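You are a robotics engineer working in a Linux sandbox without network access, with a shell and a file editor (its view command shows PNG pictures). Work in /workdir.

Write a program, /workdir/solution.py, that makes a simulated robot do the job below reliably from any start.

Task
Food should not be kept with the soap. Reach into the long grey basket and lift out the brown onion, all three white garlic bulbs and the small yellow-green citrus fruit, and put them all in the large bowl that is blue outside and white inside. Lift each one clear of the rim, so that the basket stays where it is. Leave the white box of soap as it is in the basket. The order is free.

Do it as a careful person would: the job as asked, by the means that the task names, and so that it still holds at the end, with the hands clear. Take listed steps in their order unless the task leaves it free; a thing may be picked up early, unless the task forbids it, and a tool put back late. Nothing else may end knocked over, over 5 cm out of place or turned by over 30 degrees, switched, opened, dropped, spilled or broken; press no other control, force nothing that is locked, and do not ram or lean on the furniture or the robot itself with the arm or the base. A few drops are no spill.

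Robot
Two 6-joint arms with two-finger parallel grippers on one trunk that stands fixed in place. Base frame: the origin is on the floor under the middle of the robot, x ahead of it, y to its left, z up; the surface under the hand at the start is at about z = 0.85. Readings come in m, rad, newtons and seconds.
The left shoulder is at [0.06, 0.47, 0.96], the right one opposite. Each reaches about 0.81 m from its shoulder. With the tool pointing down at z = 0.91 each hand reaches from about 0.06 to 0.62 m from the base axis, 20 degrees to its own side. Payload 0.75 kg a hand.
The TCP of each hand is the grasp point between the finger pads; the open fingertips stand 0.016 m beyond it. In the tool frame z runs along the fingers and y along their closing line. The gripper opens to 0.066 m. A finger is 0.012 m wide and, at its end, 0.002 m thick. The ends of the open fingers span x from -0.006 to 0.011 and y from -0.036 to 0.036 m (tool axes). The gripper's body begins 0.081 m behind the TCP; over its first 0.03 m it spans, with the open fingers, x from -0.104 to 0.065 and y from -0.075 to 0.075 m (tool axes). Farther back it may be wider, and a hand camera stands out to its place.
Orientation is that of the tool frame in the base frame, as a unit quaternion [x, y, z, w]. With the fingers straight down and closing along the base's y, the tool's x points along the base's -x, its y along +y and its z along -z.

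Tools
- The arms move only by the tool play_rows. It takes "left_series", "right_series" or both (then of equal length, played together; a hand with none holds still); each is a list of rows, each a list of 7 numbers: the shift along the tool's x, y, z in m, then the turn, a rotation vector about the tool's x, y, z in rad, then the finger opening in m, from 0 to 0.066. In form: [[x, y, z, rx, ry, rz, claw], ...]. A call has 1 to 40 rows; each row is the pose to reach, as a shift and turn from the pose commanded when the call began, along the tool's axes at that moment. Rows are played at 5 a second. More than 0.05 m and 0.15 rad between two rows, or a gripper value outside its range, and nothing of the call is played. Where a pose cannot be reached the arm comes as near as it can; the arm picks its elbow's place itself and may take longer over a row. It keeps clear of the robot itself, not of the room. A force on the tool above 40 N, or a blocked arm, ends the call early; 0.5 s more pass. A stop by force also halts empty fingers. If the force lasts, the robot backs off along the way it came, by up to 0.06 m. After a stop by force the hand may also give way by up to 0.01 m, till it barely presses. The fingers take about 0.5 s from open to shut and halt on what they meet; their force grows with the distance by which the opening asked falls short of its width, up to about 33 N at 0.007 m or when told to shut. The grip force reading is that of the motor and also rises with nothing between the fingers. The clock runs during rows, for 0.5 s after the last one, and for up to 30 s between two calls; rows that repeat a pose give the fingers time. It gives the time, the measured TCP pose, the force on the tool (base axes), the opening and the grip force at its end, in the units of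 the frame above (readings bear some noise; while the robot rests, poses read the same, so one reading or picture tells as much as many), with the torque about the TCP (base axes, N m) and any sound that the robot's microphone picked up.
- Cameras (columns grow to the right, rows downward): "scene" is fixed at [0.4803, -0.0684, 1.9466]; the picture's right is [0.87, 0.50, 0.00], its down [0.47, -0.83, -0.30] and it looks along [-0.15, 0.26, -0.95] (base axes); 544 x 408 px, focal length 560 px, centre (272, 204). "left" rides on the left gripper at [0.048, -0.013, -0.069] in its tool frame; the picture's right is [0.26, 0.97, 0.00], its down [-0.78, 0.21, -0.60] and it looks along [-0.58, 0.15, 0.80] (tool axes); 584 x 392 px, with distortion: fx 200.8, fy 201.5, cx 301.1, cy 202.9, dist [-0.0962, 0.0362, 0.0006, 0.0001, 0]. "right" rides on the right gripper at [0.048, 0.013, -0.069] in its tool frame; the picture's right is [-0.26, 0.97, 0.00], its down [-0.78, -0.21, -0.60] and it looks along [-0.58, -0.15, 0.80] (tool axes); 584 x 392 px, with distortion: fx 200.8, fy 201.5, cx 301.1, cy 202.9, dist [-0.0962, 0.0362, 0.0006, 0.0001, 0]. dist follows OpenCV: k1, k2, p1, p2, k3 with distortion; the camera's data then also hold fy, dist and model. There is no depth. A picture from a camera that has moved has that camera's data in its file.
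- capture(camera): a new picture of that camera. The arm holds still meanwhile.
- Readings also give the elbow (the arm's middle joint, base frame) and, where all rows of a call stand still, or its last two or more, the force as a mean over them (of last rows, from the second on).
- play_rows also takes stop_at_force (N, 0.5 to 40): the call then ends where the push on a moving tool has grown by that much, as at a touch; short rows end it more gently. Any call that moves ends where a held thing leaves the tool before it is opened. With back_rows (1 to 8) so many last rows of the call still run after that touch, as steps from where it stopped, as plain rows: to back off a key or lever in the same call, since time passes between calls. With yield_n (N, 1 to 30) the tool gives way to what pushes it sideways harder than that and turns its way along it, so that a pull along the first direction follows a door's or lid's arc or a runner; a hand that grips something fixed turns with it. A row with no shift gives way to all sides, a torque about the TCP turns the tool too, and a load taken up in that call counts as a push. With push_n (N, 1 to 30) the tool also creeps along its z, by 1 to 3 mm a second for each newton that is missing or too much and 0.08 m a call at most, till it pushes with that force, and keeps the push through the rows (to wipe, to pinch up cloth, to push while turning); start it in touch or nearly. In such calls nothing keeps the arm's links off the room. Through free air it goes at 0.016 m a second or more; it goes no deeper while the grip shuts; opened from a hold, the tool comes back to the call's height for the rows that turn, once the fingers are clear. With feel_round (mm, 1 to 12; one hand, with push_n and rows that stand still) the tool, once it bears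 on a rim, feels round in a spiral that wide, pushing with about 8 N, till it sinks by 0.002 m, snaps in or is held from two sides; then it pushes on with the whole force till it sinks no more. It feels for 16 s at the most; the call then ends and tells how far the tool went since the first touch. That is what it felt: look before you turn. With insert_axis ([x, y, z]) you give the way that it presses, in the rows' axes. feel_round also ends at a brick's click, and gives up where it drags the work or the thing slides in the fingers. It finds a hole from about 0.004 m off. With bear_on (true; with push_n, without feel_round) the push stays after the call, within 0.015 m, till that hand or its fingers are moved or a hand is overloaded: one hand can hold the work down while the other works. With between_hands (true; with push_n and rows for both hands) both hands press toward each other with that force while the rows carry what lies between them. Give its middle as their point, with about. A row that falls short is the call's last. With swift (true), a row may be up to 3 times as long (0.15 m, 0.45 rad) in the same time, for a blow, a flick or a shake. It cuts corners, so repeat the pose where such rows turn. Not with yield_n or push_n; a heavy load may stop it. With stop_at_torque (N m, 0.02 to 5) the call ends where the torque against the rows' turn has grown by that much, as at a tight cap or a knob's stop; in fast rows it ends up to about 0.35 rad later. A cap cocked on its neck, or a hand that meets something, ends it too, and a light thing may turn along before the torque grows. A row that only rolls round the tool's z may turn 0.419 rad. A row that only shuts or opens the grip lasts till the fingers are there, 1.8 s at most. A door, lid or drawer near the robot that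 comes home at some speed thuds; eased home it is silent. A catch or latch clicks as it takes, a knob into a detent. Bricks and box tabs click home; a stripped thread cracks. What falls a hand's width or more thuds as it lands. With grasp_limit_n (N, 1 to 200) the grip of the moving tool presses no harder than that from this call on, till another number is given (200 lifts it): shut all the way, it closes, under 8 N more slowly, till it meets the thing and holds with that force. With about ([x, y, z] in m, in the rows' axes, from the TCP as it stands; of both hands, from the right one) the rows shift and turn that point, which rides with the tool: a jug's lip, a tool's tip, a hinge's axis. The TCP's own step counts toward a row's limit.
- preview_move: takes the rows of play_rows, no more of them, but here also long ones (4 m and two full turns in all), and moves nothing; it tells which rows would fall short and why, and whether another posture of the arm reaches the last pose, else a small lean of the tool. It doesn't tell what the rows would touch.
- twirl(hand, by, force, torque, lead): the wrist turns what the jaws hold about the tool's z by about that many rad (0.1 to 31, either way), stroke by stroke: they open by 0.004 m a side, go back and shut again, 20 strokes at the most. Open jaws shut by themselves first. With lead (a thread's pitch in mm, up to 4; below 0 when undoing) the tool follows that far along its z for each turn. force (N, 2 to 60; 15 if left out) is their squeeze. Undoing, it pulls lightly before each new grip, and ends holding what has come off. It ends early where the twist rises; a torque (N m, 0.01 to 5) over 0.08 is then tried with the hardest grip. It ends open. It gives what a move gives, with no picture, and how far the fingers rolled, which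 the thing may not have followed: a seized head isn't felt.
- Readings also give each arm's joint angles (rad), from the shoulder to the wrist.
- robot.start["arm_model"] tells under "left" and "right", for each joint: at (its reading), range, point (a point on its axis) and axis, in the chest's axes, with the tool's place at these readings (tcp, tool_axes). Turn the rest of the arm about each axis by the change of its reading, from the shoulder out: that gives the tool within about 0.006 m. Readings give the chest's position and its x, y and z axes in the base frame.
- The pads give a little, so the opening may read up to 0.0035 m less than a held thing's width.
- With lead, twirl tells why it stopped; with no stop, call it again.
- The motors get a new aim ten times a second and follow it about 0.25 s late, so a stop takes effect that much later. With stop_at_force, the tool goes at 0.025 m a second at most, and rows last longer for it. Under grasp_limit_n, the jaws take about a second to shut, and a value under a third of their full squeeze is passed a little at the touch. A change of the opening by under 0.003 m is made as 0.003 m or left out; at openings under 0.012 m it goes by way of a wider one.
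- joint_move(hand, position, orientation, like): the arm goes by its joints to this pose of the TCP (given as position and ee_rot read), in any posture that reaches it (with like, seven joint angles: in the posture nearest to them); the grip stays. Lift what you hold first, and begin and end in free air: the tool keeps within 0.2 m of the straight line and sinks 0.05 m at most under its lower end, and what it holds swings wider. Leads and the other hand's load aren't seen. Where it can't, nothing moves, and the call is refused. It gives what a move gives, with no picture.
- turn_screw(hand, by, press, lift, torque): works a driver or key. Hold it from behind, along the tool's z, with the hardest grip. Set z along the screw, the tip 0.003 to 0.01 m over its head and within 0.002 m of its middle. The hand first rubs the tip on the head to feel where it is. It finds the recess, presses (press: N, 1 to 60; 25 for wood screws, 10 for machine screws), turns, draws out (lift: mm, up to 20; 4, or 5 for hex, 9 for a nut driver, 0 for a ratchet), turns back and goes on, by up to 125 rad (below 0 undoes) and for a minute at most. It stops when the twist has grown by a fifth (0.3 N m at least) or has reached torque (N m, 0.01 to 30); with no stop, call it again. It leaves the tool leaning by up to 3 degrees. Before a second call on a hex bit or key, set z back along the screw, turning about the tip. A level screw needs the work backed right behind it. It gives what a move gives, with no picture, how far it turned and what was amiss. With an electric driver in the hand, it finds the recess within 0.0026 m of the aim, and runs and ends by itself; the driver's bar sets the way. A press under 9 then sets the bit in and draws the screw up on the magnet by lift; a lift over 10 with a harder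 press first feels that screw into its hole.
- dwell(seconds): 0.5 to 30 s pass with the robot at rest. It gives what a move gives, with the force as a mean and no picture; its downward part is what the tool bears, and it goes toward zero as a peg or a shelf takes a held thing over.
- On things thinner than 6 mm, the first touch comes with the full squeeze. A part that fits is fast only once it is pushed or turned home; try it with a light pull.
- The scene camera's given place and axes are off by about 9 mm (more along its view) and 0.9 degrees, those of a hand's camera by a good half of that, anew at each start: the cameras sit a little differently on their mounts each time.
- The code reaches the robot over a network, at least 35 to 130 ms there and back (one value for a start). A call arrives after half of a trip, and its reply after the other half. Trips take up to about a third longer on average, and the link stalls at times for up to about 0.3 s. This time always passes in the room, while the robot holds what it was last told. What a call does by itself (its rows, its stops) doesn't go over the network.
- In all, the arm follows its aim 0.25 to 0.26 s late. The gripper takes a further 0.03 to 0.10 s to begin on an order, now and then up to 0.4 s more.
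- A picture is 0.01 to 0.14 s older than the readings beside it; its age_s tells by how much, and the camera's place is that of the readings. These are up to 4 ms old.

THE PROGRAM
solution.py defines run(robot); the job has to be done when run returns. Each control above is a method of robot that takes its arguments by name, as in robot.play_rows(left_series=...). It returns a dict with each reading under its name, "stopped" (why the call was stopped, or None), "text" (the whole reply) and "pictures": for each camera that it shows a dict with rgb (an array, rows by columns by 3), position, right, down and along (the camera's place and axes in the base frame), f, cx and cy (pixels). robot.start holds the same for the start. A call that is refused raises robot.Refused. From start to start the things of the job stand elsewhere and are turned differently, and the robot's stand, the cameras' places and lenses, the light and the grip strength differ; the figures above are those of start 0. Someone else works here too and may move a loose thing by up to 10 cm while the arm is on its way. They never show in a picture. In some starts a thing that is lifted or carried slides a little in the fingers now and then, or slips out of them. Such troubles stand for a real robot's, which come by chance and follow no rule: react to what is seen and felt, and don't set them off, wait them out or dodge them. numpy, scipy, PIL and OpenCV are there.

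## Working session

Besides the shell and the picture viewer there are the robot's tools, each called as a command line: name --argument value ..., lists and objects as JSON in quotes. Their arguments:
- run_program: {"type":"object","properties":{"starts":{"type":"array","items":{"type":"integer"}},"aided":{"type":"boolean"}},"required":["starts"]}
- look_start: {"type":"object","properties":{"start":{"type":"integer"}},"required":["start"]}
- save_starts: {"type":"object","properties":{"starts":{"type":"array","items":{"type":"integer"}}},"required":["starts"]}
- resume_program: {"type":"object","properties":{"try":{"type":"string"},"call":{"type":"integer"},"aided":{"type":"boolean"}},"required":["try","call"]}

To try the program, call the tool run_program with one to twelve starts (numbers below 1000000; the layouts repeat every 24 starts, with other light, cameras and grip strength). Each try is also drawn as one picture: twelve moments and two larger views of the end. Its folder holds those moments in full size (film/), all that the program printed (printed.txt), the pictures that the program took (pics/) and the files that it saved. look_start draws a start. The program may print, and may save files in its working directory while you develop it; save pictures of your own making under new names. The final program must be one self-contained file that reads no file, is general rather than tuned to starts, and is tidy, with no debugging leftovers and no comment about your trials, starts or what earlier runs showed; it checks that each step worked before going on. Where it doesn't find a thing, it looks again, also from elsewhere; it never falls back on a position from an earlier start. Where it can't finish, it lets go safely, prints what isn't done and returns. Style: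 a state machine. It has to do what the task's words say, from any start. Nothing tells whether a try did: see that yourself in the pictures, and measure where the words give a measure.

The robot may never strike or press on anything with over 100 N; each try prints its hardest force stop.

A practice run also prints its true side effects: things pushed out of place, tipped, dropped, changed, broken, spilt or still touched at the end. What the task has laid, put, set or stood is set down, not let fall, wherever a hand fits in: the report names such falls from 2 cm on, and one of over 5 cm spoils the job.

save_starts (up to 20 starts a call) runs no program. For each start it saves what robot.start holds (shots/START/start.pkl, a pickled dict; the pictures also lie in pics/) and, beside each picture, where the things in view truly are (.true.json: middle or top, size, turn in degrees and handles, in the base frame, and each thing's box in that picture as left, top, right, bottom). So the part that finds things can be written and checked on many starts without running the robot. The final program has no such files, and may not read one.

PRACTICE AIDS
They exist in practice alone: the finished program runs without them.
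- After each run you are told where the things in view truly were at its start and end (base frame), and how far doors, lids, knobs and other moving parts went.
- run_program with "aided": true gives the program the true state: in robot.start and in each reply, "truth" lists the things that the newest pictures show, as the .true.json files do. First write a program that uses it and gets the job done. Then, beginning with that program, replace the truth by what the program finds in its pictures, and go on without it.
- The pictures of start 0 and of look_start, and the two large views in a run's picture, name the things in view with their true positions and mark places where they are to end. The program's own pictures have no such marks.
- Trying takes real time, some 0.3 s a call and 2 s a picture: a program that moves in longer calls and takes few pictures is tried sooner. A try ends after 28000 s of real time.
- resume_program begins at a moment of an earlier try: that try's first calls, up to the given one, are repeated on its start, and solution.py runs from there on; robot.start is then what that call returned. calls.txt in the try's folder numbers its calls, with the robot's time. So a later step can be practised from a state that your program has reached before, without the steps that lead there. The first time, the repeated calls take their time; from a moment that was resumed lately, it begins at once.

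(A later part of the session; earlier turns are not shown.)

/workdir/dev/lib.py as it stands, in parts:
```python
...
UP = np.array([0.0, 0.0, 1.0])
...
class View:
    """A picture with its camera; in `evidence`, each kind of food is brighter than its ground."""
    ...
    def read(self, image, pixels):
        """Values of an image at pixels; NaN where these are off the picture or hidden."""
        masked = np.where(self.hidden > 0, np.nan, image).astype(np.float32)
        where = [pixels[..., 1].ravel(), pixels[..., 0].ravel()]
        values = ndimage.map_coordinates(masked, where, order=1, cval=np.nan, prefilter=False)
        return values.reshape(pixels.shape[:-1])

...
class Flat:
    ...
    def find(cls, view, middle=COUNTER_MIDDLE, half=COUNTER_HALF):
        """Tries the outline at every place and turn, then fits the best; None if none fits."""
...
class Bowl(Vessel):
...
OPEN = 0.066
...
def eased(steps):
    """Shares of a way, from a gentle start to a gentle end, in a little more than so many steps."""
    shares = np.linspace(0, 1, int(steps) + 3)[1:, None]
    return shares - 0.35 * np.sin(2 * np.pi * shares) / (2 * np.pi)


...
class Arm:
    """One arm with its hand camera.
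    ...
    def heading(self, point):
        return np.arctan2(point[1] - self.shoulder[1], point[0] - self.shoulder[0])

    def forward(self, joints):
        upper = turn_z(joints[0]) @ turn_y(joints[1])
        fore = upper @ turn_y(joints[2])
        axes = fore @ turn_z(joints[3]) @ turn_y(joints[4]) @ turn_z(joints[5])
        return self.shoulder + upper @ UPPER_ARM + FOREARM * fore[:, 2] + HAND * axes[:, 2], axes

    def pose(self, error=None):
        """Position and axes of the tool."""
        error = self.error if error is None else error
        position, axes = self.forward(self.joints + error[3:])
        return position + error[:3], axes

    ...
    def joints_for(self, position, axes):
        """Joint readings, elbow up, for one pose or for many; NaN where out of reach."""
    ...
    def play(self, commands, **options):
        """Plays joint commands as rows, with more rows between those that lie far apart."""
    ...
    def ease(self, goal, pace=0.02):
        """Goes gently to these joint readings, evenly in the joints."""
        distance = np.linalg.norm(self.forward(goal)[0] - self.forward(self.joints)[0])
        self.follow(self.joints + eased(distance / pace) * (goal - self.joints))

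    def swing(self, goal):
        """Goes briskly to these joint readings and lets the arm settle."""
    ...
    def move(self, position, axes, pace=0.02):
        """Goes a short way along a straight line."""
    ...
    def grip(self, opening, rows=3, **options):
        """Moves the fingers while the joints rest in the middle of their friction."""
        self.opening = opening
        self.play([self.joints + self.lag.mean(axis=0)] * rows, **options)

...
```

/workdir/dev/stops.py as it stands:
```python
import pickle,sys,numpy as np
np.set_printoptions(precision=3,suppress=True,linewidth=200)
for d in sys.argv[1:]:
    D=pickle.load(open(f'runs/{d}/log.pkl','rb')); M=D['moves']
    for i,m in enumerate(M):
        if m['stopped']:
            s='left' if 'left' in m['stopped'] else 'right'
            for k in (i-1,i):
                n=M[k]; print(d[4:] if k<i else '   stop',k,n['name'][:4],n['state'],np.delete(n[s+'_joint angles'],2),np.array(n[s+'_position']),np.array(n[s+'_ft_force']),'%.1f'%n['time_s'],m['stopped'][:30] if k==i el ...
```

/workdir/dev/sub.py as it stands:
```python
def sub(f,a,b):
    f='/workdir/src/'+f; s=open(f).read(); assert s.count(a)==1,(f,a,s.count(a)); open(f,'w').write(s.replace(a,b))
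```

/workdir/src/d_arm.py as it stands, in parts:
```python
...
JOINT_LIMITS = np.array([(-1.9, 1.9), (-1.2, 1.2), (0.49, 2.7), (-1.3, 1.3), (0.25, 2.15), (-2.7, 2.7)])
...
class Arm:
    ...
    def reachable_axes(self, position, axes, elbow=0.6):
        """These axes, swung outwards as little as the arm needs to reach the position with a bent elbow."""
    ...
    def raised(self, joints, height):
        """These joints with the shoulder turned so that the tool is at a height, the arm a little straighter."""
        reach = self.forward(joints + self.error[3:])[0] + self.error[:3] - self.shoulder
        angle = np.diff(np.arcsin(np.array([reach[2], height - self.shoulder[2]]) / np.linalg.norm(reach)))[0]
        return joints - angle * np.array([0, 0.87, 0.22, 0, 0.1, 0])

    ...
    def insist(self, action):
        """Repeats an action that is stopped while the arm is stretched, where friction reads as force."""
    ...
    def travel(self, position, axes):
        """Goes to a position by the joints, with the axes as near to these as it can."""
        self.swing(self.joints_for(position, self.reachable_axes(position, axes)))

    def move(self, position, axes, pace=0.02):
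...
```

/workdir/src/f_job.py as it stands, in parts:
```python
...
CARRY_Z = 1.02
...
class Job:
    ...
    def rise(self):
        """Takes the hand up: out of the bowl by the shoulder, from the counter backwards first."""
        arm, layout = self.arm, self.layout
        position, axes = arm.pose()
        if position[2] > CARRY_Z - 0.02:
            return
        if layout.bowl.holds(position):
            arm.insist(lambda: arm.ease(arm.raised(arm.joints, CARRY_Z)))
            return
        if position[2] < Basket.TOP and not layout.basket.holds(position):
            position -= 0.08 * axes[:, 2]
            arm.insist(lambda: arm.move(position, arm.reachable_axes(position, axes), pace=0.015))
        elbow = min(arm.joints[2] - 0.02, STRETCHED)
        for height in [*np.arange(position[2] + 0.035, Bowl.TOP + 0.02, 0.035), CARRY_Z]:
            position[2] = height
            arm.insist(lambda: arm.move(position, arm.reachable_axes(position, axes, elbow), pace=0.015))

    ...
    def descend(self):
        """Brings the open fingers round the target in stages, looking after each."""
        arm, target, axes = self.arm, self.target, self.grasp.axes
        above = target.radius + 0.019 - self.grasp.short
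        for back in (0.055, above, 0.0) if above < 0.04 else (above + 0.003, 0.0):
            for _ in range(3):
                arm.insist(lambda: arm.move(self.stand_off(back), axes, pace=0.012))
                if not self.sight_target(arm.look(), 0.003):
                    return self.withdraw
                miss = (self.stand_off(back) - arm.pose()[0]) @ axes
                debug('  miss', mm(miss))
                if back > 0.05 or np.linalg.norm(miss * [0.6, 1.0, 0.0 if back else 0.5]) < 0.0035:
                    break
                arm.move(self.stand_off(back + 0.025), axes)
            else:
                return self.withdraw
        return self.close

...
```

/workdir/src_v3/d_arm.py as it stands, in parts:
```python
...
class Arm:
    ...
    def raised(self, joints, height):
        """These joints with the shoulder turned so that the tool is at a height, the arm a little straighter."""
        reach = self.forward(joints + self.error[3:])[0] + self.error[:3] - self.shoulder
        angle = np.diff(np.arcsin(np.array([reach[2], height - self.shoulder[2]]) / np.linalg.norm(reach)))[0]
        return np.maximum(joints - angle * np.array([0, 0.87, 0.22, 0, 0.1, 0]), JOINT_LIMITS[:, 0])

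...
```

```bash
cd /workdir && python3 dev/stops.py $(ls runs | grep '^023') | cut -c1-150; python3 dev/brief.py 023_start211 023_start159
```

```text
start132 20 play let_go [ 0.646  1.14   0.541 -0.044  0.433  0.398] [0.674 0.011 0.895] [ 22.7 -16.6  -3.9] 44.2 
   stop 21 play withdraw [ 0.646  1.114  0.543 -0.044  0.433  0.396] [0.675 0.011 0.915] [-25.6  20.2   0.9] 45.4 stopped in row 3 (left hand): 
start132 21 play withdraw [ 0.646  1.114  0.543 -0.044  0.433  0.396] [0.675 0.011 0.915] [-25.6  20.2   0.9] 45.4 
   stop 22 play withdraw [ 0.646  1.086  0.567 -0.049  0.414  0.4  ] [0.676 0.011 0.928] [-13.4  10.7   2.7] 46.5 stopped in row 3 (left hand): 
start132 22 play withdraw [ 0.646  1.086  0.567 -0.049  0.414  0.4  ] [0.676 0.011 0.928] [-13.4  10.7   2.7] 46.5 
   stop 23 play withdraw [ 0.646  1.04   0.522 -0.051  0.422  0.401] [0.679 0.009 0.984] [-21.2  16.8  -1.8] 48.2 stopped in row 6 (left hand): 
start132 55 play let_go [0.637 1.089 0.553 0.113 0.6   0.37 ] [0.654 0.014 0.9  ] [-11.4   8.6  -4.5] 118.2 
   stop 56 play withdraw [0.637 1.065 0.562 0.113 0.585 0.367] [0.656 0.013 0.918] [ 9.  -6.1  4.4] 119.4 stopped in row 3 (left hand): 
start135 19 play let_go [ 0.456  1.133  0.532 -0.105  0.606  0.311] [0.738 0.152 0.878] [12.  -7.2 -1. ] 40.4 
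   stop 20 play withdraw [ 0.456  1.115  0.538 -0.096  0.595  0.311] [0.739 0.15  0.89 ] [-16.2   8.3   0.8] 41.4 stopped in row 3 (left hand): 
start135 37 play withdraw [0.445 0.942 0.476 0.021 0.745 0.271] [0.727 0.149 1.022] [ 33.7 -14.6   2.8] 77.3 
   stop 38 join withdraw [0.445 0.941 0.49  0.021 0.733 0.271] [0.727 0.149 1.019] [ 23.3 -10.8   6.8] 78.0 stopped (left hand): the force
start135 54 play withdraw [ 0.447  0.948  0.524 -0.34   0.695  0.054] [0.747 0.188 1.012] [ 29.9 -15.1   1.2] 111.2 
   stop 55 join withdraw [ 0.443  0.922  0.531 -0.339  0.71   0.058] [0.745 0.193 1.026] [-29.   14.8  -5.1] 112.1 stopped (left hand): the force
start135 55 join withdraw [ 0.443  0.922  0.531 -0.339  0.71   0.058] [0.745 0.193 1.026] [-29.   14.8  -5.1] 112.1 
   stop 56 join withdraw [ 0.433  0.86   0.623 -0.316  0.768  0.047] [0.732 0.208 1.018] [-29.4  14.3  -6.2] 113.3 stopped (left hand): the force
start135 86 play let_go [ 0.436  1.042  0.545 -0.052  0.874  0.201] [0.711 0.175 0.9  ] [ 26.1 -12.3   1.1] 176.2 
   stop 87 play withdraw [ 0.436  1.016  0.559 -0.054  0.867  0.201] [0.711 0.175 0.914] [-21.1  10.1  -0.5] 177.2 stopped in row 3 (left hand): 
start159 19 play let_go [0.449 1.124 0.545 0.003 0.595 0.223] [0.735 0.146 0.879] [-0.9  1.5 -0.9] 41.8 
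   stop 20 play withdraw [ 0.45   1.105  0.55  -0.003  0.585  0.234] [0.736 0.144 0.893] [-20.7   8.8   2. ] 42.8 stopped in row 3 (left hand): 
start159 20 play withdraw [ 0.45   1.105  0.55  -0.003  0.585  0.234] [0.736 0.144 0.893] [-20.7   8.8   2. ] 42.8 
   stop 21 play withdraw [ 0.45   1.084  0.555 -0.01   0.574  0.237] [0.738 0.144 0.908] [-35.   16.4  -0.3] 44.0 stopped in row 4 (left hand): 
start159 21 play withdraw [ 0.45   1.084  0.555 -0.01   0.574  0.237] [0.738 0.144 0.908] [-35.   16.4  -0.3] 44.0 
   stop 22 play withdraw [ 0.45   1.059  0.559 -0.01   0.555  0.237] [0.74  0.143 0.927] [-29.8  15.5  -0.3] 45.2 stopped in row 4 (left hand): 
start159 22 play withdraw [ 0.45   1.059  0.559 -0.01   0.555  0.237] [0.74  0.143 0.927] [-29.8  15.5  -0.3] 45.2 
   stop 23 play withdraw [ 0.45   0.93   0.55  -0.005  0.524  0.234] [0.741 0.141 1.035] [ 1.1 -0.5  1.6] 47.3 stopped in row 7 (left hand): 
start159 23 play withdraw [ 0.45   0.93   0.55  -0.005  0.524  0.234] [0.741 0.141 1.035] [ 1.1 -0.5  1.6] 47.3 
   stop 24 join withdraw [ 0.436  0.86   0.653 -0.007  0.593  0.213] [0.729 0.159 1.026] [-31.7  15.3  -5.1] 48.5 stopped (left hand): the force
start159 39 play let_go [ 0.452  1.115  0.492 -0.127  0.73   0.208] [0.733 0.162 0.89 ] [2.9 0.3 1. ] 80.2 
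   stop 40 play withdraw [ 0.454  1.026  0.485 -0.134  0.705  0.218] [0.739 0.159 0.964] [10.9 -5.7  5.3] 81.9 stopped in row 6 (left hand): 
start159 40 play withdraw [ 0.454  1.026  0.485 -0.134  0.705  0.218] [0.739 0.159 0.964] [10.9 -5.7  5.3] 81.9 
   stop 41 play withdraw [ 0.454  0.949  0.487 -0.136  0.688  0.213] [0.738 0.159 1.022] [14.8 -8.4  6.7] 83.7 stopped in row 6 (left hand): 
start159 42 play withdraw [ 0.454  0.949  0.49  -0.136  0.684  0.213] [0.738 0.159 1.021] [ 21.  -10.2   6.7] 84.7 
   stop 43 join withdraw [ 0.442  0.883  0.572 -0.133  0.759  0.199] [0.725 0.176 1.02 ] [-29.9  14.   -6.6] 85.8 stopped (left hand): the force
start159 43 join withdraw [ 0.442  0.883  0.572 -0.133  0.759  0.199] [0.725 0.176 1.02 ] [-29.9  14.   -6.6] 85.8 
   stop 44 join withdraw [ 0.426  0.792  0.696 -0.129  0.829  0.176] [0.706 0.197 1.019] [-29.   13.7  -7. ] 87.1 stopped (left hand): the force
start159 92 play withdraw [ 0.456  0.935  0.445 -0.117  0.899  0.304] [0.717 0.168 1.018] [ 25.8 -13.3   1. ] 189.6 
   stop 93 join withdraw [ 0.456  0.93   0.464 -0.119  0.881  0.304] [0.717 0.168 1.016] [ 23.9 -10.6   6.2] 190.2 stopped (left hand): the force
start205 68 play let_go [ 0.562  1.014  0.585 -0.204  1.04   0.002] [0.656 0.135 0.888] [ 26.1 -17.1   4.6] 153.1 
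   stop 69 play withdraw [ 0.564  0.986  0.595 -0.202  1.021  0.003] [0.658 0.133 0.906] [-13.2   7.9   0.3] 154.3 stopped in row 3 (left hand): 
start211 35 play let_go [ 0.567  1.084  0.627  0.126  0.487 -0.197] [0.688 0.056 0.89 ] [-7.4  4.2  1.1] 81.6 
   stop 36 play withdraw [ 0.567  1.021  0.62   0.134  0.466 -0.211] [0.693 0.052 0.944] [-3.2  1.5  4.6] 83.2 stopped in row 5 (left hand): 
start211 36 play withdraw [ 0.567  1.021  0.62   0.134  0.466 -0.211] [0.693 0.052 0.944] [-3.2  1.5  4.6] 83.2 
   stop 37 play withdraw [ 0.567  1.     0.628  0.136  0.452 -0.215] [0.693 0.052 0.958] [-9.3  5.3  2.7] 84.4 stopped in row 4 (left hand): 
start211 37 play withdraw [ 0.567  1.     0.628  0.136  0.452 -0.215] [0.693 0.052 0.958] [-9.3  5.3  2.7] 84.4 
   stop 38 play withdraw [ 0.567  0.983  0.632  0.145  0.442 -0.22 ] [0.693 0.052 0.971] [-5.8  2.7  2.5] 85.6 stopped in row 4 (left hand): 
start211 54 play let_go [ 0.569  1.089  0.51  -0.295  0.817 -0.201] [0.695 0.114 0.896] [-7.3  6.3  1.4] 119.0 
   stop 55 play withdraw [ 0.569  1.066  0.485 -0.297  0.815 -0.199] [0.699 0.112 0.923] [-18.1  13.2   0. ] 120.3 stopped in row 4 (left hand): 
023_start211 
  Lc cal.00 a.85/16 a.77/13 m1,0,-1 m2,1,2 m1,1,-2 w27 REFUSED a.76/9 c9 f1 t40 at-2,-0,-0,27 
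  Lg a.68/7 m-0,0,-1 m0,-0,-1 m0,-0,0 w39 a.79/6 c9 f4 t54 at-0,-1,3,39 INSIST INSIST INSIST 
  Lg a.82/5 m0,2,0 m0,0,1 m0,-1,1 w40 a.85/6 c6 f9 t42 at0,-2,0,40 INSIST 
  Lg a.87/2 m1,2,-3 m1,1,-2 m-0,-0,1 w40 a.81/2 c4 f7 t33 at-2,2,-3,40 
  Lo a.82/7 m0,1,6 m3,-0,5 w56 a.87/6 c4 f6 t45 at-0,-1,4,56 FINISH
023_start159 
  Lc cal.88 a.00/19 a.75/10 m-1,-0,-1 m-3,-1,-2 m-2,1,-1 w28 a.88/4 c6 f7 t51 at-2,0,-6,27 INSIST INSIST INSIST TROUBLE(stopped in row 7 force on tool) <WITHDRAW> TROUBLE(stopped force on tool passed its limit) <WITHDRAW> 
  Lg a.81/3 m-0,-1,-5 m1,0,1 m-1,0,0 w38 a.91/1 c4 f8 t47 at-1,-2,-1,38 INSIST INSIST TROUBLE(stopped force on tool passed its limit) <WITHDRAW> TROUBLE(stopped force on tool passed its limit) <WITHDRAW> 
  Lg a.80/2 m-0,2,-6 m0,2,-0 m-1,-0,-1 w40 a.95/2 c2 f15 t44 at-0,-1,-1,40 
  Lg a.95/4 m-1,2,-11 m-2,-0,3 m-0,-2,2 w40 a.88/4 c3 f19 t48 at1,0,4,40 at2,-1,7,40 
  Lo a.88/1 m2,1,1 m-1,-0,1 w55 a.91/2 c3 f17 t40 at0,-1,-5,55 TROUBLE(stopped force on tool passed its limit) <WITHDRAW> FINISH
```

```bash
cd /workdir && cat > dev/x_rise.py <<'P'


def run(robot):
    arm = Arm(robot, "left")
    np.set_printoptions(precision=3, suppress=True, linewidth=200)

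    def count(action):
        for n in range(8):
            try:
                action(); return n
            except Blocked as e:
                pass
        return 9

    def ramped(goal, pace, rows):
        start = arm.joints
        distance = np.linalg.norm(arm.forward(goal)[0] - arm.forward(start)[0])
        path = start + eased(distance / pace) * (goal - start)
        lead = np.where(goal - start > 0.0015, arm.lag[1], np.where(goal - start < -0.0015, arm.lag[0], arm.command - start))
        pre = list(np.linspace(arm.command, start + lead, rows + 1)[1:])
        arm.play(pre + list(path + lead))

    def up(share):
        return arm.joints - (arm.joints[1] - 0.78) / 0.87 * np.array([0, 0.87, share, 0, 0.1, 0])

    strategies = {
        'A .02': lambda: arm.ease(up(0.22)),
        'B .01': lambda: arm.ease(up(0.22), pace=0.01),
        'C ramp .02': lambda: ramped(up(0.22), 0.02, 3),
        'D ramp .01': lambda: ramped(up(0.22), 0.01, 3),
        'E .4 .02': lambda: arm.ease(up(0.4)),
        'F ramp .005': lambda: ramped(up(0.22), 0.005, 3),
        'G jm': lambda: arm.swing(up(0.22)),
        'H ramp .01 e0': lambda: ramped(up(0.03), 0.01, 3),
    }
    for name, strategy in strategies.items():
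        out = []
        for elbow in (0.52, 0.56, 0.62):
            goal = np.array([-0.45, 0.94, elbow, 0.03, 0.6, -0.25])
            count(lambda: arm.swing(np.array([-0.45, 0.45, 1.0, 0.03, 0.6, -0.25])))
            a = count(lambda: arm.swing(goal - 0.18 * np.array([0, 0.87, 0.22, 0, 0.1, 0])))
            b = count(lambda: arm.ease(goal - 0.04 * np.array([0, 0.87, 0.22, 0, 0.1, 0])))
            b += count(lambda: arm.ease(goal, pace=0.01))
            c = count(lambda: arm.grip(OPEN, rows=4))
            d = count(strategy)
            e = count(lambda: arm.swing(np.array([-0.45, 0.3, 1.2, 0.03, 0.9, -0.25])))
            out.append((a, b, c, d, e))
        print(name, out, arm.lag[:, 1:3].ravel())
P
cat dev/lib.py dev/x_rise.py > solution.py
```

```text
(no output)
```

run_program --starts '[159,211,135,132]' --aided true

```text
start 159: the program ran to its end; ended at 420 s after 277 calls; force stops 35, the hardest at 40 N; side effects: none; picture: runs/024_start159/film.png
truly, at the start (base frame, m): onion middle [0.484, 0.003, 0.88], turned -93.0 degrees; serving bowl top [0.719, 0.167, 0.858], turned -91.0 degrees; garlic bulb middle [0.457, 0.23, 0.869], turned 1.0 degrees; garlic bulb middle [0.449, 0.159, 0.87], turned -92.0 degrees; garlic bulb middle [0.508, 0.188, 0.871], turned -40.0 degrees; calamansi middle [0.5, 0.07, 0.867], turned -90.0 degrees; grey basket middle [0.478, 0.1, 0.885], turned -90.0 degrees; laundry soap box middle [0.443, 0.06, 0.884], turned -90.0 degrees
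truly, at the end (base frame, m): onion middle [0.484, 0.003, 0.88], turned -93.0 degrees; serving bowl top [0.719, 0.167, 0.858], turned -91.0 degrees; garlic bulb middle [0.457, 0.23, 0.869], turned 1.0 degrees; garlic bulb middle [0.449, 0.159, 0.87], turned -92.0 degrees; garlic bulb middle [0.508, 0.188, 0.871], turned -40.0 degrees; calamansi middle [0.5, 0.07, 0.867], turned -90.0 degrees; grey basket middle [0.478, 0.1, 0.885], turned -90.0 degrees; serving bowl middle [0.719, 0.167, 0.9], turned -91.0 degrees; laundry soap box middle [0.443, 0.06, 0.884], turned -90.0 degrees; food waste caddy lid middle [0.839, 0.49, 1.045], turned to -0.0 degrees (shut 0.0, open 108.0); food waste caddy middle [0.84, 0.49, 0.944], turned -90.0 degrees
truly, parts that move: food waste caddy lid turns from 0 (shut) to 108 (open) degrees: -0 at the start, -0 to -0 on the way, -0 at the end; food waste caddy handle turns from -94 (shut) to 94 (open) degrees: -94 at the start, -94 to -94 on the way, -94 at the end
A .02 [(0, 0, 0, 0, 0), (0, 0, 0, 1, 0), (0, 0, 0, 2, 0)] [-0.046 -0.007 -0.008  0.001]
B .01 [(0, 0, 0, 0, 0), (0, 0, 0, 1, 0), (0, 0, 0, 0, 0)] [-0.044 -0.004 -0.004 -0.002]
C ramp .02 [(0, 0, 0, 1, 0), (0, 0, 0, 1, 0), (0, 0, 0, 0, 0)] [-0.046 -0.016 -0.011  0.005]
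D ramp .01 [(0, 0, 0, 0, 0), (0, 0, 0, 2, 0), (0, 0, 0, 3, 0)] [-0.044 -0.004 -0.002  0.   ]
E .4 .02 [(0, 0, 0, 1, 1), (0, 0, 0, 0, 0), (0, 0, 0, 0, 0)] [-0.044 -0.004 -0.011 -0.001]
F ramp .005 [(0, 0, 0, 9, 0), (0, 0, 0, 3, 0), (0, 0, 0, 4, 0)] [-0.044 -0.017 -0.007  0.   ]
G jm [(0, 0, 0, 0, 0), (0, 0, 0, 1, 0), (0, 0, 0, 1, 0)] [-0.042 -0.013  0.003 -0.006]
H ramp .01 e0 [(0, 0, 0, 2, 0), (0, 0, 0, 3, 0), (0, 0, 0, 0, 0)] [-0.044 -0.01  -0.001  0.001]

start 211: the program ran to its end; ended at 439 s after 298 calls; force stops 55, the hardest at 40 N; side effects: none; picture: runs/024_start211/film.png
truly, at the start (base frame, m): onion middle [0.336, -0.033, 0.88], turned -93.0 degrees; serving bowl top [0.658, 0.091, 0.858], turned -105.0 degrees; garlic bulb middle [0.309, 0.194, 0.869], turned 1.0 degrees; garlic bulb middle [0.301, 0.123, 0.87], turned -92.0 degrees; garlic bulb middle [0.36, 0.152, 0.871], turned -40.0 degrees; calamansi middle [0.352, 0.033, 0.867], turned -90.0 degrees; grey basket middle [0.33, 0.064, 0.885], turned -90.0 degrees; laundry soap box middle [0.295, 0.024, 0.884], turned -90.0 degrees
truly, at the end (base frame, m): onion middle [0.336, -0.033, 0.88], turned -93.0 degrees; serving bowl top [0.658, 0.091, 0.858], turned -105.0 degrees; garlic bulb middle [0.309, 0.194, 0.869], turned 1.0 degrees; garlic bulb middle [0.301, 0.123, 0.87], turned -92.0 degrees; garlic bulb middle [0.36, 0.152, 0.871], turned -40.0 degrees; calamansi middle [0.352, 0.033, 0.867], turned -90.0 degrees; grey basket middle [0.33, 0.064, 0.885], turned -90.0 degrees; laundry soap box middle [0.295, 0.024, 0.884], turned -90.0 degrees; serving bowl middle [0.658, 0.091, 0.9], turned -105.0 degrees; wire caddy middle [0.891, 0.149, 0.941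], turned -90.0 degrees; dish brush middle [0.888, 0.13, 0.917], turned -90.0 degrees; drip tray middle [0.89, 0.145, 0.855], turned -90.0 degrees; kitchen soap box middle [1.02, 0.2, 1.067], turned 0.0 degrees; cap middle [0.913, -0.067, 1.062], turned -90.0 degrees
A .02 [(0, 0, 0, 1, 0), (0, 0, 0, 2, 0), (0, 0, 0, 0, 0)] [-0.047 -0.004 -0.004  0.005]
B .01 [(0, 0, 0, 2, 0), (0, 0, 0, 1, 0), (0, 0, 0, 0, 0)] [-0.046 -0.004 -0.004  0.   ]
C ramp .02 [(0, 0, 0, 3, 0), (0, 0, 0, 6, 0), (0, 0, 0, 0, 0)] [-0.044 -0.016  0.    -0.002]
D ramp .01 [(0, 0, 0, 0, 0), (0, 0, 0, 1, 1), (0, 0, 0, 0, 0)] [-0.046 -0.006 -0.     0.002]
E .4 .02 [(0, 0, 0, 2, 0), (0, 0, 0, 2, 1), (0, 0, 0, 0, 0)] [-0.044 -0.017 -0.005  0.   ]
F ramp .005 [(0, 0, 0, 4, 0), (0, 0, 0, 6, 0), (0, 0, 0, 5, 0)] [-0.044 -0.012 -0.008 -0.002]
G jm [(0, 0, 0, 2, 0), (0, 0, 0, 1, 0), (0, 0, 0, 1, 0)] [-0.047 -0.007 -0.008  0.006]
H ramp .01 e0 [(0, 0, 0, 4, 1), (0, 0, 0, 5, 0), (0, 0, 0, 4, 0)] [-0.043 -0.025 -0.006 -0.003]

start 135: the program ran to its end; ended at 392 s after 266 calls; force stops 21, the hardest at 40 N; side effects: none; picture: runs/024_start135/film.png
truly, at the start (base frame, m): onion middle [0.484, 0.003, 0.88], turned -93.0 degrees; serving bowl top [0.719, 0.167, 0.858], turned -91.0 degrees; garlic bulb middle [0.457, 0.23, 0.869], turned 1.0 degrees; garlic bulb middle [0.449, 0.159, 0.87], turned -92.0 degrees; garlic bulb middle [0.508, 0.188, 0.871], turned -40.0 degrees; calamansi middle [0.5, 0.07, 0.867], turned -90.0 degrees; grey basket middle [0.478, 0.1, 0.885], turned -90.0 degrees; laundry soap box middle [0.443, 0.06, 0.884], turned -90.0 degrees
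truly, at the end (base frame, m): onion middle [0.484, 0.003, 0.88], turned -93.0 degrees; serving bowl top [0.719, 0.167, 0.858], turned -91.0 degrees; garlic bulb middle [0.457, 0.23, 0.869], turned 1.0 degrees; garlic bulb middle [0.449, 0.159, 0.87], turned -92.0 degrees; garlic bulb middle [0.508, 0.188, 0.871], turned -40.0 degrees; calamansi middle [0.5, 0.07, 0.867], turned -90.0 degrees; grey basket middle [0.478, 0.1, 0.885], turned -90.0 degrees; serving bowl middle [0.719, 0.167, 0.9], turned -91.0 degrees; laundry soap box middle [0.443, 0.06, 0.884], turned -90.0 degrees; food waste caddy lid middle [0.839, 0.49, 1.045], turned to -0.0 degrees (shut 0.0, open 108.0); food waste caddy middle [0.84, 0.49, 0.944], turned -90.0 degrees
truly, parts that move: food waste caddy lid turns from 0 (shut) to 108 (open) degrees: -0 at the start, -0 to -0 on the way, -0 at the end; food waste caddy handle turns from -94 (shut) to 94 (open) degrees: -94 at the start, -94 to -94 on the way, -94 at the end
A .02 [(0, 0, 0, 0, 0), (0, 0, 0, 0, 0), (0, 0, 0, 1, 0)] [-0.044 -0.017 -0.004  0.001]
B .01 [(0, 0, 0, 0, 0), (0, 0, 0, 2, 0), (0, 0, 0, 1, 0)] [-0.047 -0.014 -0.008  0.001]
C ramp .02 [(0, 0, 0, 0, 0), (0, 0, 0, 0, 0), (0, 0, 0, 0, 0)] [-0.043 -0.009 -0.015 -0.004]
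D ramp .01 [(0, 0, 0, 0, 0), (0, 0, 0, 2, 0), (0, 0, 0, 0, 0)] [-0.043 -0.009 -0.004 -0.004]
E .4 .02 [(0, 0, 0, 1, 0), (0, 0, 0, 0, 0), (0, 0, 0, 0, 0)] [-0.046 -0.007 -0.006  0.001]
F ramp .005 [(0, 0, 0, 4, 0), (0, 0, 0, 1, 0), (0, 0, 0, 0, 0)] [-0.045 -0.012 -0.005 -0.001]
G jm [(0, 0, 0, 2, 0), (0, 0, 0, 1, 0), (0, 0, 0, 1, 0)] [-0.043 -0.005 -0.006 -0.002]
H ramp .01 e0 [(0, 0, 0, 2, 0), (0, 0, 0, 2, 1), (0, 0, 0, 0, 0)] [-0.043 -0.017 -0.    -0.001]

start 132: the program ran to its end; ended at 401 s after 260 calls; force stops 15, the hardest at 40 N; side effects: none; picture: runs/024_start132/film.png
truly, at the start (base frame, m): onion middle [0.407, 0.053, 0.88], turned -93.0 degrees; serving bowl top [0.665, 0.038, 0.858], turned -101.0 degrees; garlic bulb middle [0.38, 0.28, 0.869], turned 1.0 degrees; garlic bulb middle [0.372, 0.209, 0.87], turned -92.0 degrees; garlic bulb middle [0.431, 0.238, 0.871], turned -40.0 degrees; calamansi middle [0.423, 0.12, 0.867], turned -90.0 degrees; grey basket middle [0.401, 0.15, 0.885], turned -90.0 degrees; laundry soap box middle [0.366, 0.11, 0.884], turned -90.0 degrees
truly, at the end (base frame, m): onion middle [0.407, 0.053, 0.88], turned -93.0 degrees; serving bowl top [0.665, 0.038, 0.858], turned -101.0 degrees; garlic bulb middle [0.38, 0.28, 0.869], turned 1.0 degrees; garlic bulb middle [0.372, 0.209, 0.87], turned -92.0 degrees; garlic bulb middle [0.431, 0.238, 0.871], turned -40.0 degrees; calamansi middle [0.423, 0.12, 0.867], turned -90.0 degrees; grey basket middle [0.401, 0.15, 0.885], turned -90.0 degrees; serving bowl middle [0.665, 0.038, 0.9], turned -101.0 degrees; laundry soap box middle [0.366, 0.11, 0.884], turned -90.0 degrees; food waste caddy lid middle [0.789, 0.54,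 1.045], turned to -0.0 degrees (shut 0.0, open 108.0); food waste caddy middle [0.79, 0.54, 0.944], turned -90.0 degrees; wire caddy middle [0.891, 0.049, 0.941], turned -90.0 degrees; drip tray middle [0.89, 0.045, 0.855], turned -90.0 degrees; dish brush middle [0.888, 0.03, 0.917], turned -90.0 degrees; food waste caddy handle middle [0.884, 0.54, 1.003], turned to -94.0 degrees (shut -94.0, open 94.0); green tray middle [1.025, 0.28, 1.088], turned -90.0 degrees
truly, parts that move: food waste caddy lid turns from 0 (shut) to 108 (open) degrees: -0 at the start, -0 to -0 on the way, -0 at the end; food waste caddy handle turns from -94 (shut) to 94 (open) degrees: -94 at the start, -94 to -94 on the way, -94 at the end
A .02 [(0, 0, 0, 0, 0), (0, 0, 0, 1, 0), (0, 0, 0, 0, 0)] [-0.046 -0.004 -0.006  0.001]
B .01 [(0, 0, 0, 0, 0), (0, 0, 0, 2, 0), (0, 0, 0, 0, 1)] [-0.044 -0.004  0.002 -0.002]
C ramp .02 [(0, 0, 0, 0, 0), (0, 0, 0, 1, 0), (0, 0, 0, 0, 0)] [-0.044 -0.004 -0.006 -0.006]
D ramp .01 [(0, 0, 0, 0, 0), (0, 0, 0, 0, 0), (0, 0, 0, 1, 0)] [-0.043 -0.016 -0.013 -0.006]
E .4 .02 [(0, 0, 0, 0, 0), (0, 0, 0, 0, 0), (0, 0, 0, 1, 0)] [-0.044 -0.004 -0.002  0.001]
F ramp .005 [(0, 0, 0, 0, 0), (0, 0, 0, 0, 0), (0, 0, 0, 3, 0)] [-0.048 -0.012 -0.     0.003]
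G jm [(0, 0, 0, 1, 0), (0, 0, 0, 1, 0), (0, 0, 0, 2, 0)] [-0.044 -0.007 -0.003 -0.004]
H ramp .01 e0 [(0, 0, 0, 0, 0), (0, 0, 0, 0, 0), (0, 0, 0, 1, 0)] [-0.044 -0.004 -0.015 -0.006]
```

```bash
cd /workdir && cat > dev/x_rise.py <<'P'


def run(robot):
    arm = Arm(robot, "left")
    np.set_printoptions(precision=3, suppress=True, linewidth=200)
    bowl = Bowl.find(View(robot.start["pictures"]["scene"]))
    waist = arm.heading(bowl.centre) if bowl else -0.5

    def count(action):
        for n in range(8):
            try:
                action(); return n
            except Blocked as e:
                pass
        return 9

    def up(share):
        return arm.joints - (arm.joints[1] - 0.9) / 0.87 * np.array([0, 0.87, share, 0, 0.1, 0])

    S = {}
    def back(rise=0.0):
        p, axes = S['pose']
        return p - 0.11 * axes[:, 2] + rise * UP, axes

    strategies = {
        'A .02': lambda: arm.ease(up(0.22)),
        'K .04': lambda: arm.ease(up(0.22), pace=0.035),
        'I back .02': lambda: arm.move(*back(), pace=0.02),
        'J back .035': lambda: arm.move(*back(), pace=0.035),
        'L back jm': lambda: arm.swing(arm.joints_for(*back(0.03))),
        'M back ease': lambda: arm.ease(arm.joints_for(*back(0.03)), pace=0.025),
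    }
    for name, strategy in strategies.items():
        out = []
        for elbow in (0.51, 0.54, 0.57, 0.61):
            goal = np.array([waist, 1.04 - 0.5 * (elbow - 0.51), elbow, 0.03, 0.7, -0.25])
            count(lambda: arm.swing(np.array([waist, 0.45, 1.0, 0.03, 0.7, -0.25])))
            a = count(lambda: arm.swing(goal - 0.1 * np.array([0, 0.87, 0.22, 0, 0.1, 0])))
            b = count(lambda: arm.ease(goal, pace=0.01))
            c = count(lambda: arm.grip(OPEN, rows=4))
            S['pose'] = arm.pose()
            d = count(strategy)
            e = count(lambda: arm.swing(np.array([-0.2, -0.5, 1.8, 0.03, 1.7, 0.0])))
            out.append('%d%d%d/%d/%d' % (a, b, c, d, e))
        print(name, *out)
P
cat dev/lib.py dev/x_rise.py > solution.py
```

```text
(no output)
```

run_program --starts '[159,211,135]' --aided true

```text
start 159: the program ran to its end; ended at 375 s after 250 calls; force stops 30, the hardest at 40 N; side effects: none; picture: runs/025_start159/film.png
truly, at the start (base frame, m): onion middle [0.484, 0.003, 0.88], turned -93.0 degrees; serving bowl top [0.719, 0.167, 0.858], turned -91.0 degrees; garlic bulb middle [0.457, 0.23, 0.869], turned 1.0 degrees; garlic bulb middle [0.449, 0.159, 0.87], turned -92.0 degrees; garlic bulb middle [0.508, 0.188, 0.871], turned -40.0 degrees; calamansi middle [0.5, 0.07, 0.867], turned -90.0 degrees; grey basket middle [0.478, 0.1, 0.885], turned -90.0 degrees; laundry soap box middle [0.443, 0.06, 0.884], turned -90.0 degrees
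truly, at the end (base frame, m): onion middle [0.484, 0.003, 0.88], turned -93.0 degrees; serving bowl top [0.7, 0.18, 0.858], turned -89.0 degrees; garlic bulb middle [0.457, 0.23, 0.869], turned 1.0 degrees; garlic bulb middle [0.449, 0.159, 0.87], turned -92.0 degrees; garlic bulb middle [0.508, 0.188, 0.871], turned -40.0 degrees; calamansi middle [0.5, 0.07, 0.867], turned -90.0 degrees; grey basket middle [0.478, 0.1, 0.885], turned -90.0 degrees
truly, parts that move: food waste caddy lid turns from 0 (shut) to 108 (open) degrees: -0 at the start, -0 to -0 on the way, -0 at the end; food waste caddy handle turns from -94 (shut) to 94 (open) degrees: -94 at the start, -94 to -94 on the way, -94 at the end
A .02 000/0/0 000/0/0 000/1/1 000/0/0
K .04 000/0/1 000/0/0 000/0/0 000/0/0
I back .02 000/2/0 000/1/0 000/2/0 000/2/0
J back .035 000/1/0 000/1/0 000/1/0 000/0/0
L back jm 000/3/0 000/2/0 000/2/0 000/2/0
M back ease 000/3/0 000/2/0 000/3/0 000/0/0

start 211: the program ran to its end; ended at 370 s after 249 calls; force stops 29, the hardest at 40 N; side effects: none; picture: runs/025_start211/film.png
truly, at the start (base frame, m): onion middle [0.336, -0.033, 0.88], turned -93.0 degrees; serving bowl top [0.658, 0.091, 0.858], turned -105.0 degrees; garlic bulb middle [0.309, 0.194, 0.869], turned 1.0 degrees; garlic bulb middle [0.301, 0.123, 0.87], turned -92.0 degrees; garlic bulb middle [0.36, 0.152, 0.871], turned -40.0 degrees; calamansi middle [0.352, 0.033, 0.867], turned -90.0 degrees; grey basket middle [0.33, 0.064, 0.885], turned -90.0 degrees; laundry soap box middle [0.295, 0.024, 0.884], turned -90.0 degrees
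truly, at the end (base frame, m): onion middle [0.336, -0.033, 0.88], turned -93.0 degrees; serving bowl top [0.658, 0.091, 0.858], turned -105.0 degrees; garlic bulb middle [0.309, 0.194, 0.869], turned 1.0 degrees; garlic bulb middle [0.301, 0.123, 0.87], turned -92.0 degrees; garlic bulb middle [0.36, 0.152, 0.871], turned -40.0 degrees; calamansi middle [0.352, 0.033, 0.867], turned -90.0 degrees; grey basket middle [0.33, 0.064, 0.885], turned -90.0 degrees; laundry soap box middle [0.295, 0.024, 0.884], turned -90.0 degrees
A .02 000/1/0 000/0/0 000/3/0 000/0/0
K .04 000/0/0 000/0/0 000/0/0 000/0/0
I back .02 000/2/0 000/2/0 000/1/0 000/0/0
J back .035 000/1/0 000/1/0 000/0/0 000/0/0
L back jm 000/3/0 000/2/0 000/2/0 000/2/0
M back ease 000/3/0 000/3/0 000/2/0 000/1/0

start 135: the program ran to its end; ended at 368 s after 251 calls; force stops 31, the hardest at 40 N; side effects: none; picture: runs/025_start135/film.png
truly, at the start (base frame, m): onion middle [0.484, 0.003, 0.88], turned -93.0 degrees; serving bowl top [0.719, 0.167, 0.858], turned -91.0 degrees; garlic bulb middle [0.457, 0.23, 0.869], turned 1.0 degrees; garlic bulb middle [0.449, 0.159, 0.87], turned -92.0 degrees; garlic bulb middle [0.508, 0.188, 0.871], turned -40.0 degrees; calamansi middle [0.5, 0.07, 0.867], turned -90.0 degrees; grey basket middle [0.478, 0.1, 0.885], turned -90.0 degrees; laundry soap box middle [0.443, 0.06, 0.884], turned -90.0 degrees
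truly, at the end (base frame, m): onion middle [0.484, 0.003, 0.88], turned -93.0 degrees; serving bowl top [0.708, 0.172, 0.858], turned -89.0 degrees; garlic bulb middle [0.457, 0.23, 0.869], turned 1.0 degrees; garlic bulb middle [0.449, 0.159, 0.87], turned -92.0 degrees; garlic bulb middle [0.508, 0.188, 0.871], turned -40.0 degrees; calamansi middle [0.5, 0.07, 0.867], turned -90.0 degrees; grey basket middle [0.478, 0.1, 0.885], turned -90.0 degrees
truly, parts that move: food waste caddy lid turns from 0 (shut) to 108 (open) degrees: -0 at the start, -0 to -0 on the way, -0 at the end; food waste caddy handle turns from -94 (shut) to 94 (open) degrees: -94 at the start, -94 to -94 on the way, -94 at the end
A .02 000/1/0 000/0/2 000/0/0 000/0/0
K .04 000/0/0 000/0/0 000/0/2 000/0/1
I back .02 000/2/0 000/2/0 000/1/0 000/1/0
J back .035 000/1/0 000/0/0 000/1/0 000/0/0
L back jm 000/2/0 000/2/0 000/2/0 000/2/0
M back ease 000/3/0 000/2/0 000/2/0 000/2/0
```

```bash
cd /workdir && python3 - <<'P'
s=open('dev/x_rise.py').read()
a=s.index("    strategies = {"); b=s.index("    for name, strategy")
s=s[:a]+'''    def combined():
        start, goal = arm.joints, up(0.22)
        shares = np.array([0.12, 0.36, 0.66, 1.0])[:, None]
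        bent = goal + np.array([0, -0.36, 0.5, 0, 0.0, 0]) * np.array([0.3, 0.7, 1.0, 1.0])[:, None]
        path = np.r_[start + shares * (goal - start), bent]
        lead = np.zeros((8, 6)); lead[:] = arm.command - arm.joints
        lead[:, 1] = arm.lag[0, 1]; lead[:4, 2] = arm.lag[0, 2]; lead[4:, 2] = arm.lag[1, 2]
        arm.play(list(path + lead))

    def two():
        arm.ease(up(0.22), pace=0.035)

    def higher():
        arm.ease(arm.joints - (arm.joints[1] - 0.8) / 0.87 * np.array([0, 0.87, 0.15, 0, 0.1, 0]), pace=0.04)

    strategies = {
        'K .035': two,
        'N comb': combined,
        'O higher': higher,
        'K .035 again': two,
        'N comb again': combined,
    }
'''+s[b:]
open('dev/x_rise.py','w').write(s)
P
cat dev/lib.py dev/x_rise.py > solution.py
```

```text
(no output)
```

run_program --starts '[159,211,135]' --aided true

```text
start 159: the program ran to its end; ended at 304 s after 195 calls; force stops 15, the hardest at 40 N; side effects: none; picture: runs/026_start159/film.png
truly, at the start (base frame, m): onion middle [0.484, 0.003, 0.88], turned -93.0 degrees; serving bowl top [0.719, 0.167, 0.858], turned -91.0 degrees; garlic bulb middle [0.457, 0.23, 0.869], turned 1.0 degrees; garlic bulb middle [0.449, 0.159, 0.87], turned -92.0 degrees; garlic bulb middle [0.508, 0.188, 0.871], turned -40.0 degrees; calamansi middle [0.5, 0.07, 0.867], turned -90.0 degrees; grey basket middle [0.478, 0.1, 0.885], turned -90.0 degrees; laundry soap box middle [0.443, 0.06, 0.884], turned -90.0 degrees
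truly, at the end (base frame, m): onion middle [0.484, 0.003, 0.88], turned -93.0 degrees; serving bowl top [0.719, 0.167, 0.858], turned -91.0 degrees; garlic bulb middle [0.457, 0.23, 0.869], turned 1.0 degrees; garlic bulb middle [0.449, 0.159, 0.87], turned -92.0 degrees; garlic bulb middle [0.508, 0.188, 0.871], turned -40.0 degrees; calamansi middle [0.5, 0.07, 0.867], turned -90.0 degrees; grey basket middle [0.478, 0.1, 0.885], turned -90.0 degrees
truly, parts that move: food waste caddy lid turns from 0 (shut) to 108 (open) degrees: -0 at the start, -0 to -0 on the way, -0 at the end; food waste caddy handle turns from -94 (shut) to 94 (open) degrees: -94 at the start, -94 to -94 on the way, -94 at the end
K .035 000/0/0 000/0/0 000/0/1 000/0/1
N comb 000/2/0 000/0/0 000/0/0 000/0/0
O higher 000/1/1 000/0/0 000/2/0 000/0/0
K .035 again 000/1/0 000/0/0 000/0/0 000/1/0
N comb again 000/2/0 000/2/0 000/1/0 000/0/0

start 211: the program ran to its end; ended at 305 s after 200 calls; force stops 20, the hardest at 40 N; side effects: none; picture: runs/026_start211/film.png
truly, at the start (base frame, m): onion middle [0.336, -0.033, 0.88], turned -93.0 degrees; serving bowl top [0.658, 0.091, 0.858], turned -105.0 degrees; garlic bulb middle [0.309, 0.194, 0.869], turned 1.0 degrees; garlic bulb middle [0.301, 0.123, 0.87], turned -92.0 degrees; garlic bulb middle [0.36, 0.152, 0.871], turned -40.0 degrees; calamansi middle [0.352, 0.033, 0.867], turned -90.0 degrees; grey basket middle [0.33, 0.064, 0.885], turned -90.0 degrees; laundry soap box middle [0.295, 0.024, 0.884], turned -90.0 degrees
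truly, at the end (base frame, m): onion middle [0.336, -0.033, 0.88], turned -93.0 degrees; serving bowl top [0.658, 0.091, 0.858], turned -105.0 degrees; garlic bulb middle [0.309, 0.194, 0.869], turned 1.0 degrees; garlic bulb middle [0.301, 0.123, 0.87], turned -92.0 degrees; garlic bulb middle [0.36, 0.152, 0.871], turned -40.0 degrees; calamansi middle [0.352, 0.033, 0.867], turned -90.0 degrees; grey basket middle [0.33, 0.064, 0.885], turned -90.0 degrees; laundry soap box middle [0.295, 0.024, 0.884], turned -90.0 degrees
K .035 000/0/0 000/0/0 000/0/0 000/0/0
N comb 000/0/0 000/2/0 000/0/0 000/1/0
O higher 000/1/0 000/3/0 000/4/0 000/1/0
K .035 again 000/2/0 000/1/1 000/1/1 000/0/0
N comb again 000/2/0 000/0/0 000/0/0 000/0/0

start 135: the program ran to its end; ended at 288 s after 186 calls; force stops 6, the hardest at 40 N; side effects: none; picture: runs/026_start135/film.png
truly, at the start (base frame, m): onion middle [0.484, 0.003, 0.88], turned -93.0 degrees; serving bowl top [0.719, 0.167, 0.858], turned -91.0 degrees; garlic bulb middle [0.457, 0.23, 0.869], turned 1.0 degrees; garlic bulb middle [0.449, 0.159, 0.87], turned -92.0 degrees; garlic bulb middle [0.508, 0.188, 0.871], turned -40.0 degrees; calamansi middle [0.5, 0.07, 0.867], turned -90.0 degrees; grey basket middle [0.478, 0.1, 0.885], turned -90.0 degrees; laundry soap box middle [0.443, 0.06, 0.884], turned -90.0 degrees
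truly, at the end (base frame, m): onion middle [0.484, 0.003, 0.88], turned -93.0 degrees; serving bowl top [0.719, 0.167, 0.858], turned -91.0 degrees; garlic bulb middle [0.457, 0.23, 0.869], turned 1.0 degrees; garlic bulb middle [0.449, 0.159, 0.87], turned -92.0 degrees; garlic bulb middle [0.508, 0.188, 0.871], turned -40.0 degrees; calamansi middle [0.5, 0.07, 0.867], turned -90.0 degrees; grey basket middle [0.478, 0.1, 0.885], turned -90.0 degrees
truly, parts that move: food waste caddy lid turns from 0 (shut) to 108 (open) degrees: -0 at the start, -0 to -0 on the way, -0 at the end; food waste caddy handle turns from -94 (shut) to 94 (open) degrees: -94 at the start, -94 to -94 on the way, -94 at the end
K .035 000/0/0 000/0/0 000/0/2 000/0/0
N comb 000/0/0 000/0/0 000/0/0 000/0/0
O higher 000/1/0 000/0/0 000/0/0 000/0/1
K .035 again 000/0/0 000/0/0 000/0/0 000/0/1
N comb again 000/0/0 000/0/0 000/0/0 000/1/0
```

```bash
cd /workdir && cp src_v3/d_arm.py src/d_arm.py && python3 - <<'P'
import sys; sys.path.insert(0,'dev')
from sub import sub
sub('d_arm.py',"""        return np.maximum(joints - angle * np.array([0, 0.87, 0.22, 0, 0.1, 0]), JOINT_LIMITS[:, 0])""",
"""        return joints - angle * np.array([0, 0.87, 0.22, 0, 0.1, 0])""")
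sub('d_arm.py',"""        self.swing(self.joints_for(position, self.reachable_axes(position, axes)))
""","""        goal = self.joints_for(position, self.reachable_axes(position, axes))
        self.insist(lambda: self.swing(goal))
""")
sub('d_arm.py',"""        for _ in range(3):
            try:
                return action()""","""        for _ in range(4):
            try:
                return action()""")
sub('f_job.py',"arm.insist(lambda: arm.ease(arm.raised(arm.joints, CARRY_Z)))","arm.insist(lambda: arm.ease(arm.raised(arm.joints, CARRY_Z), pace=0.035))")
P
./build.sh; grep -n refused -r runs/02[1-3]*/debug.txt | cut -c1-330 | head
```

```text
runs/021_start134/debug.txt:185:  refused [-0.61  0.75  0.64  0.05  1.19 -0.  ]
runs/022_start134/debug.txt:192:  refused [-0.91  0.6   0.86  0.04  1.26  2.61] [-0.61  0.77  0.6   0.05  1.22 -0.01] it found no way there; nothing moved
runs/023_start211/debug.txt:36:  refused [-1.    0.58  0.85  0.04  1.66  2.3 ] [-0.56  0.75  0.6   0.03  1.41  0.05] it found no way there; nothing moved
```

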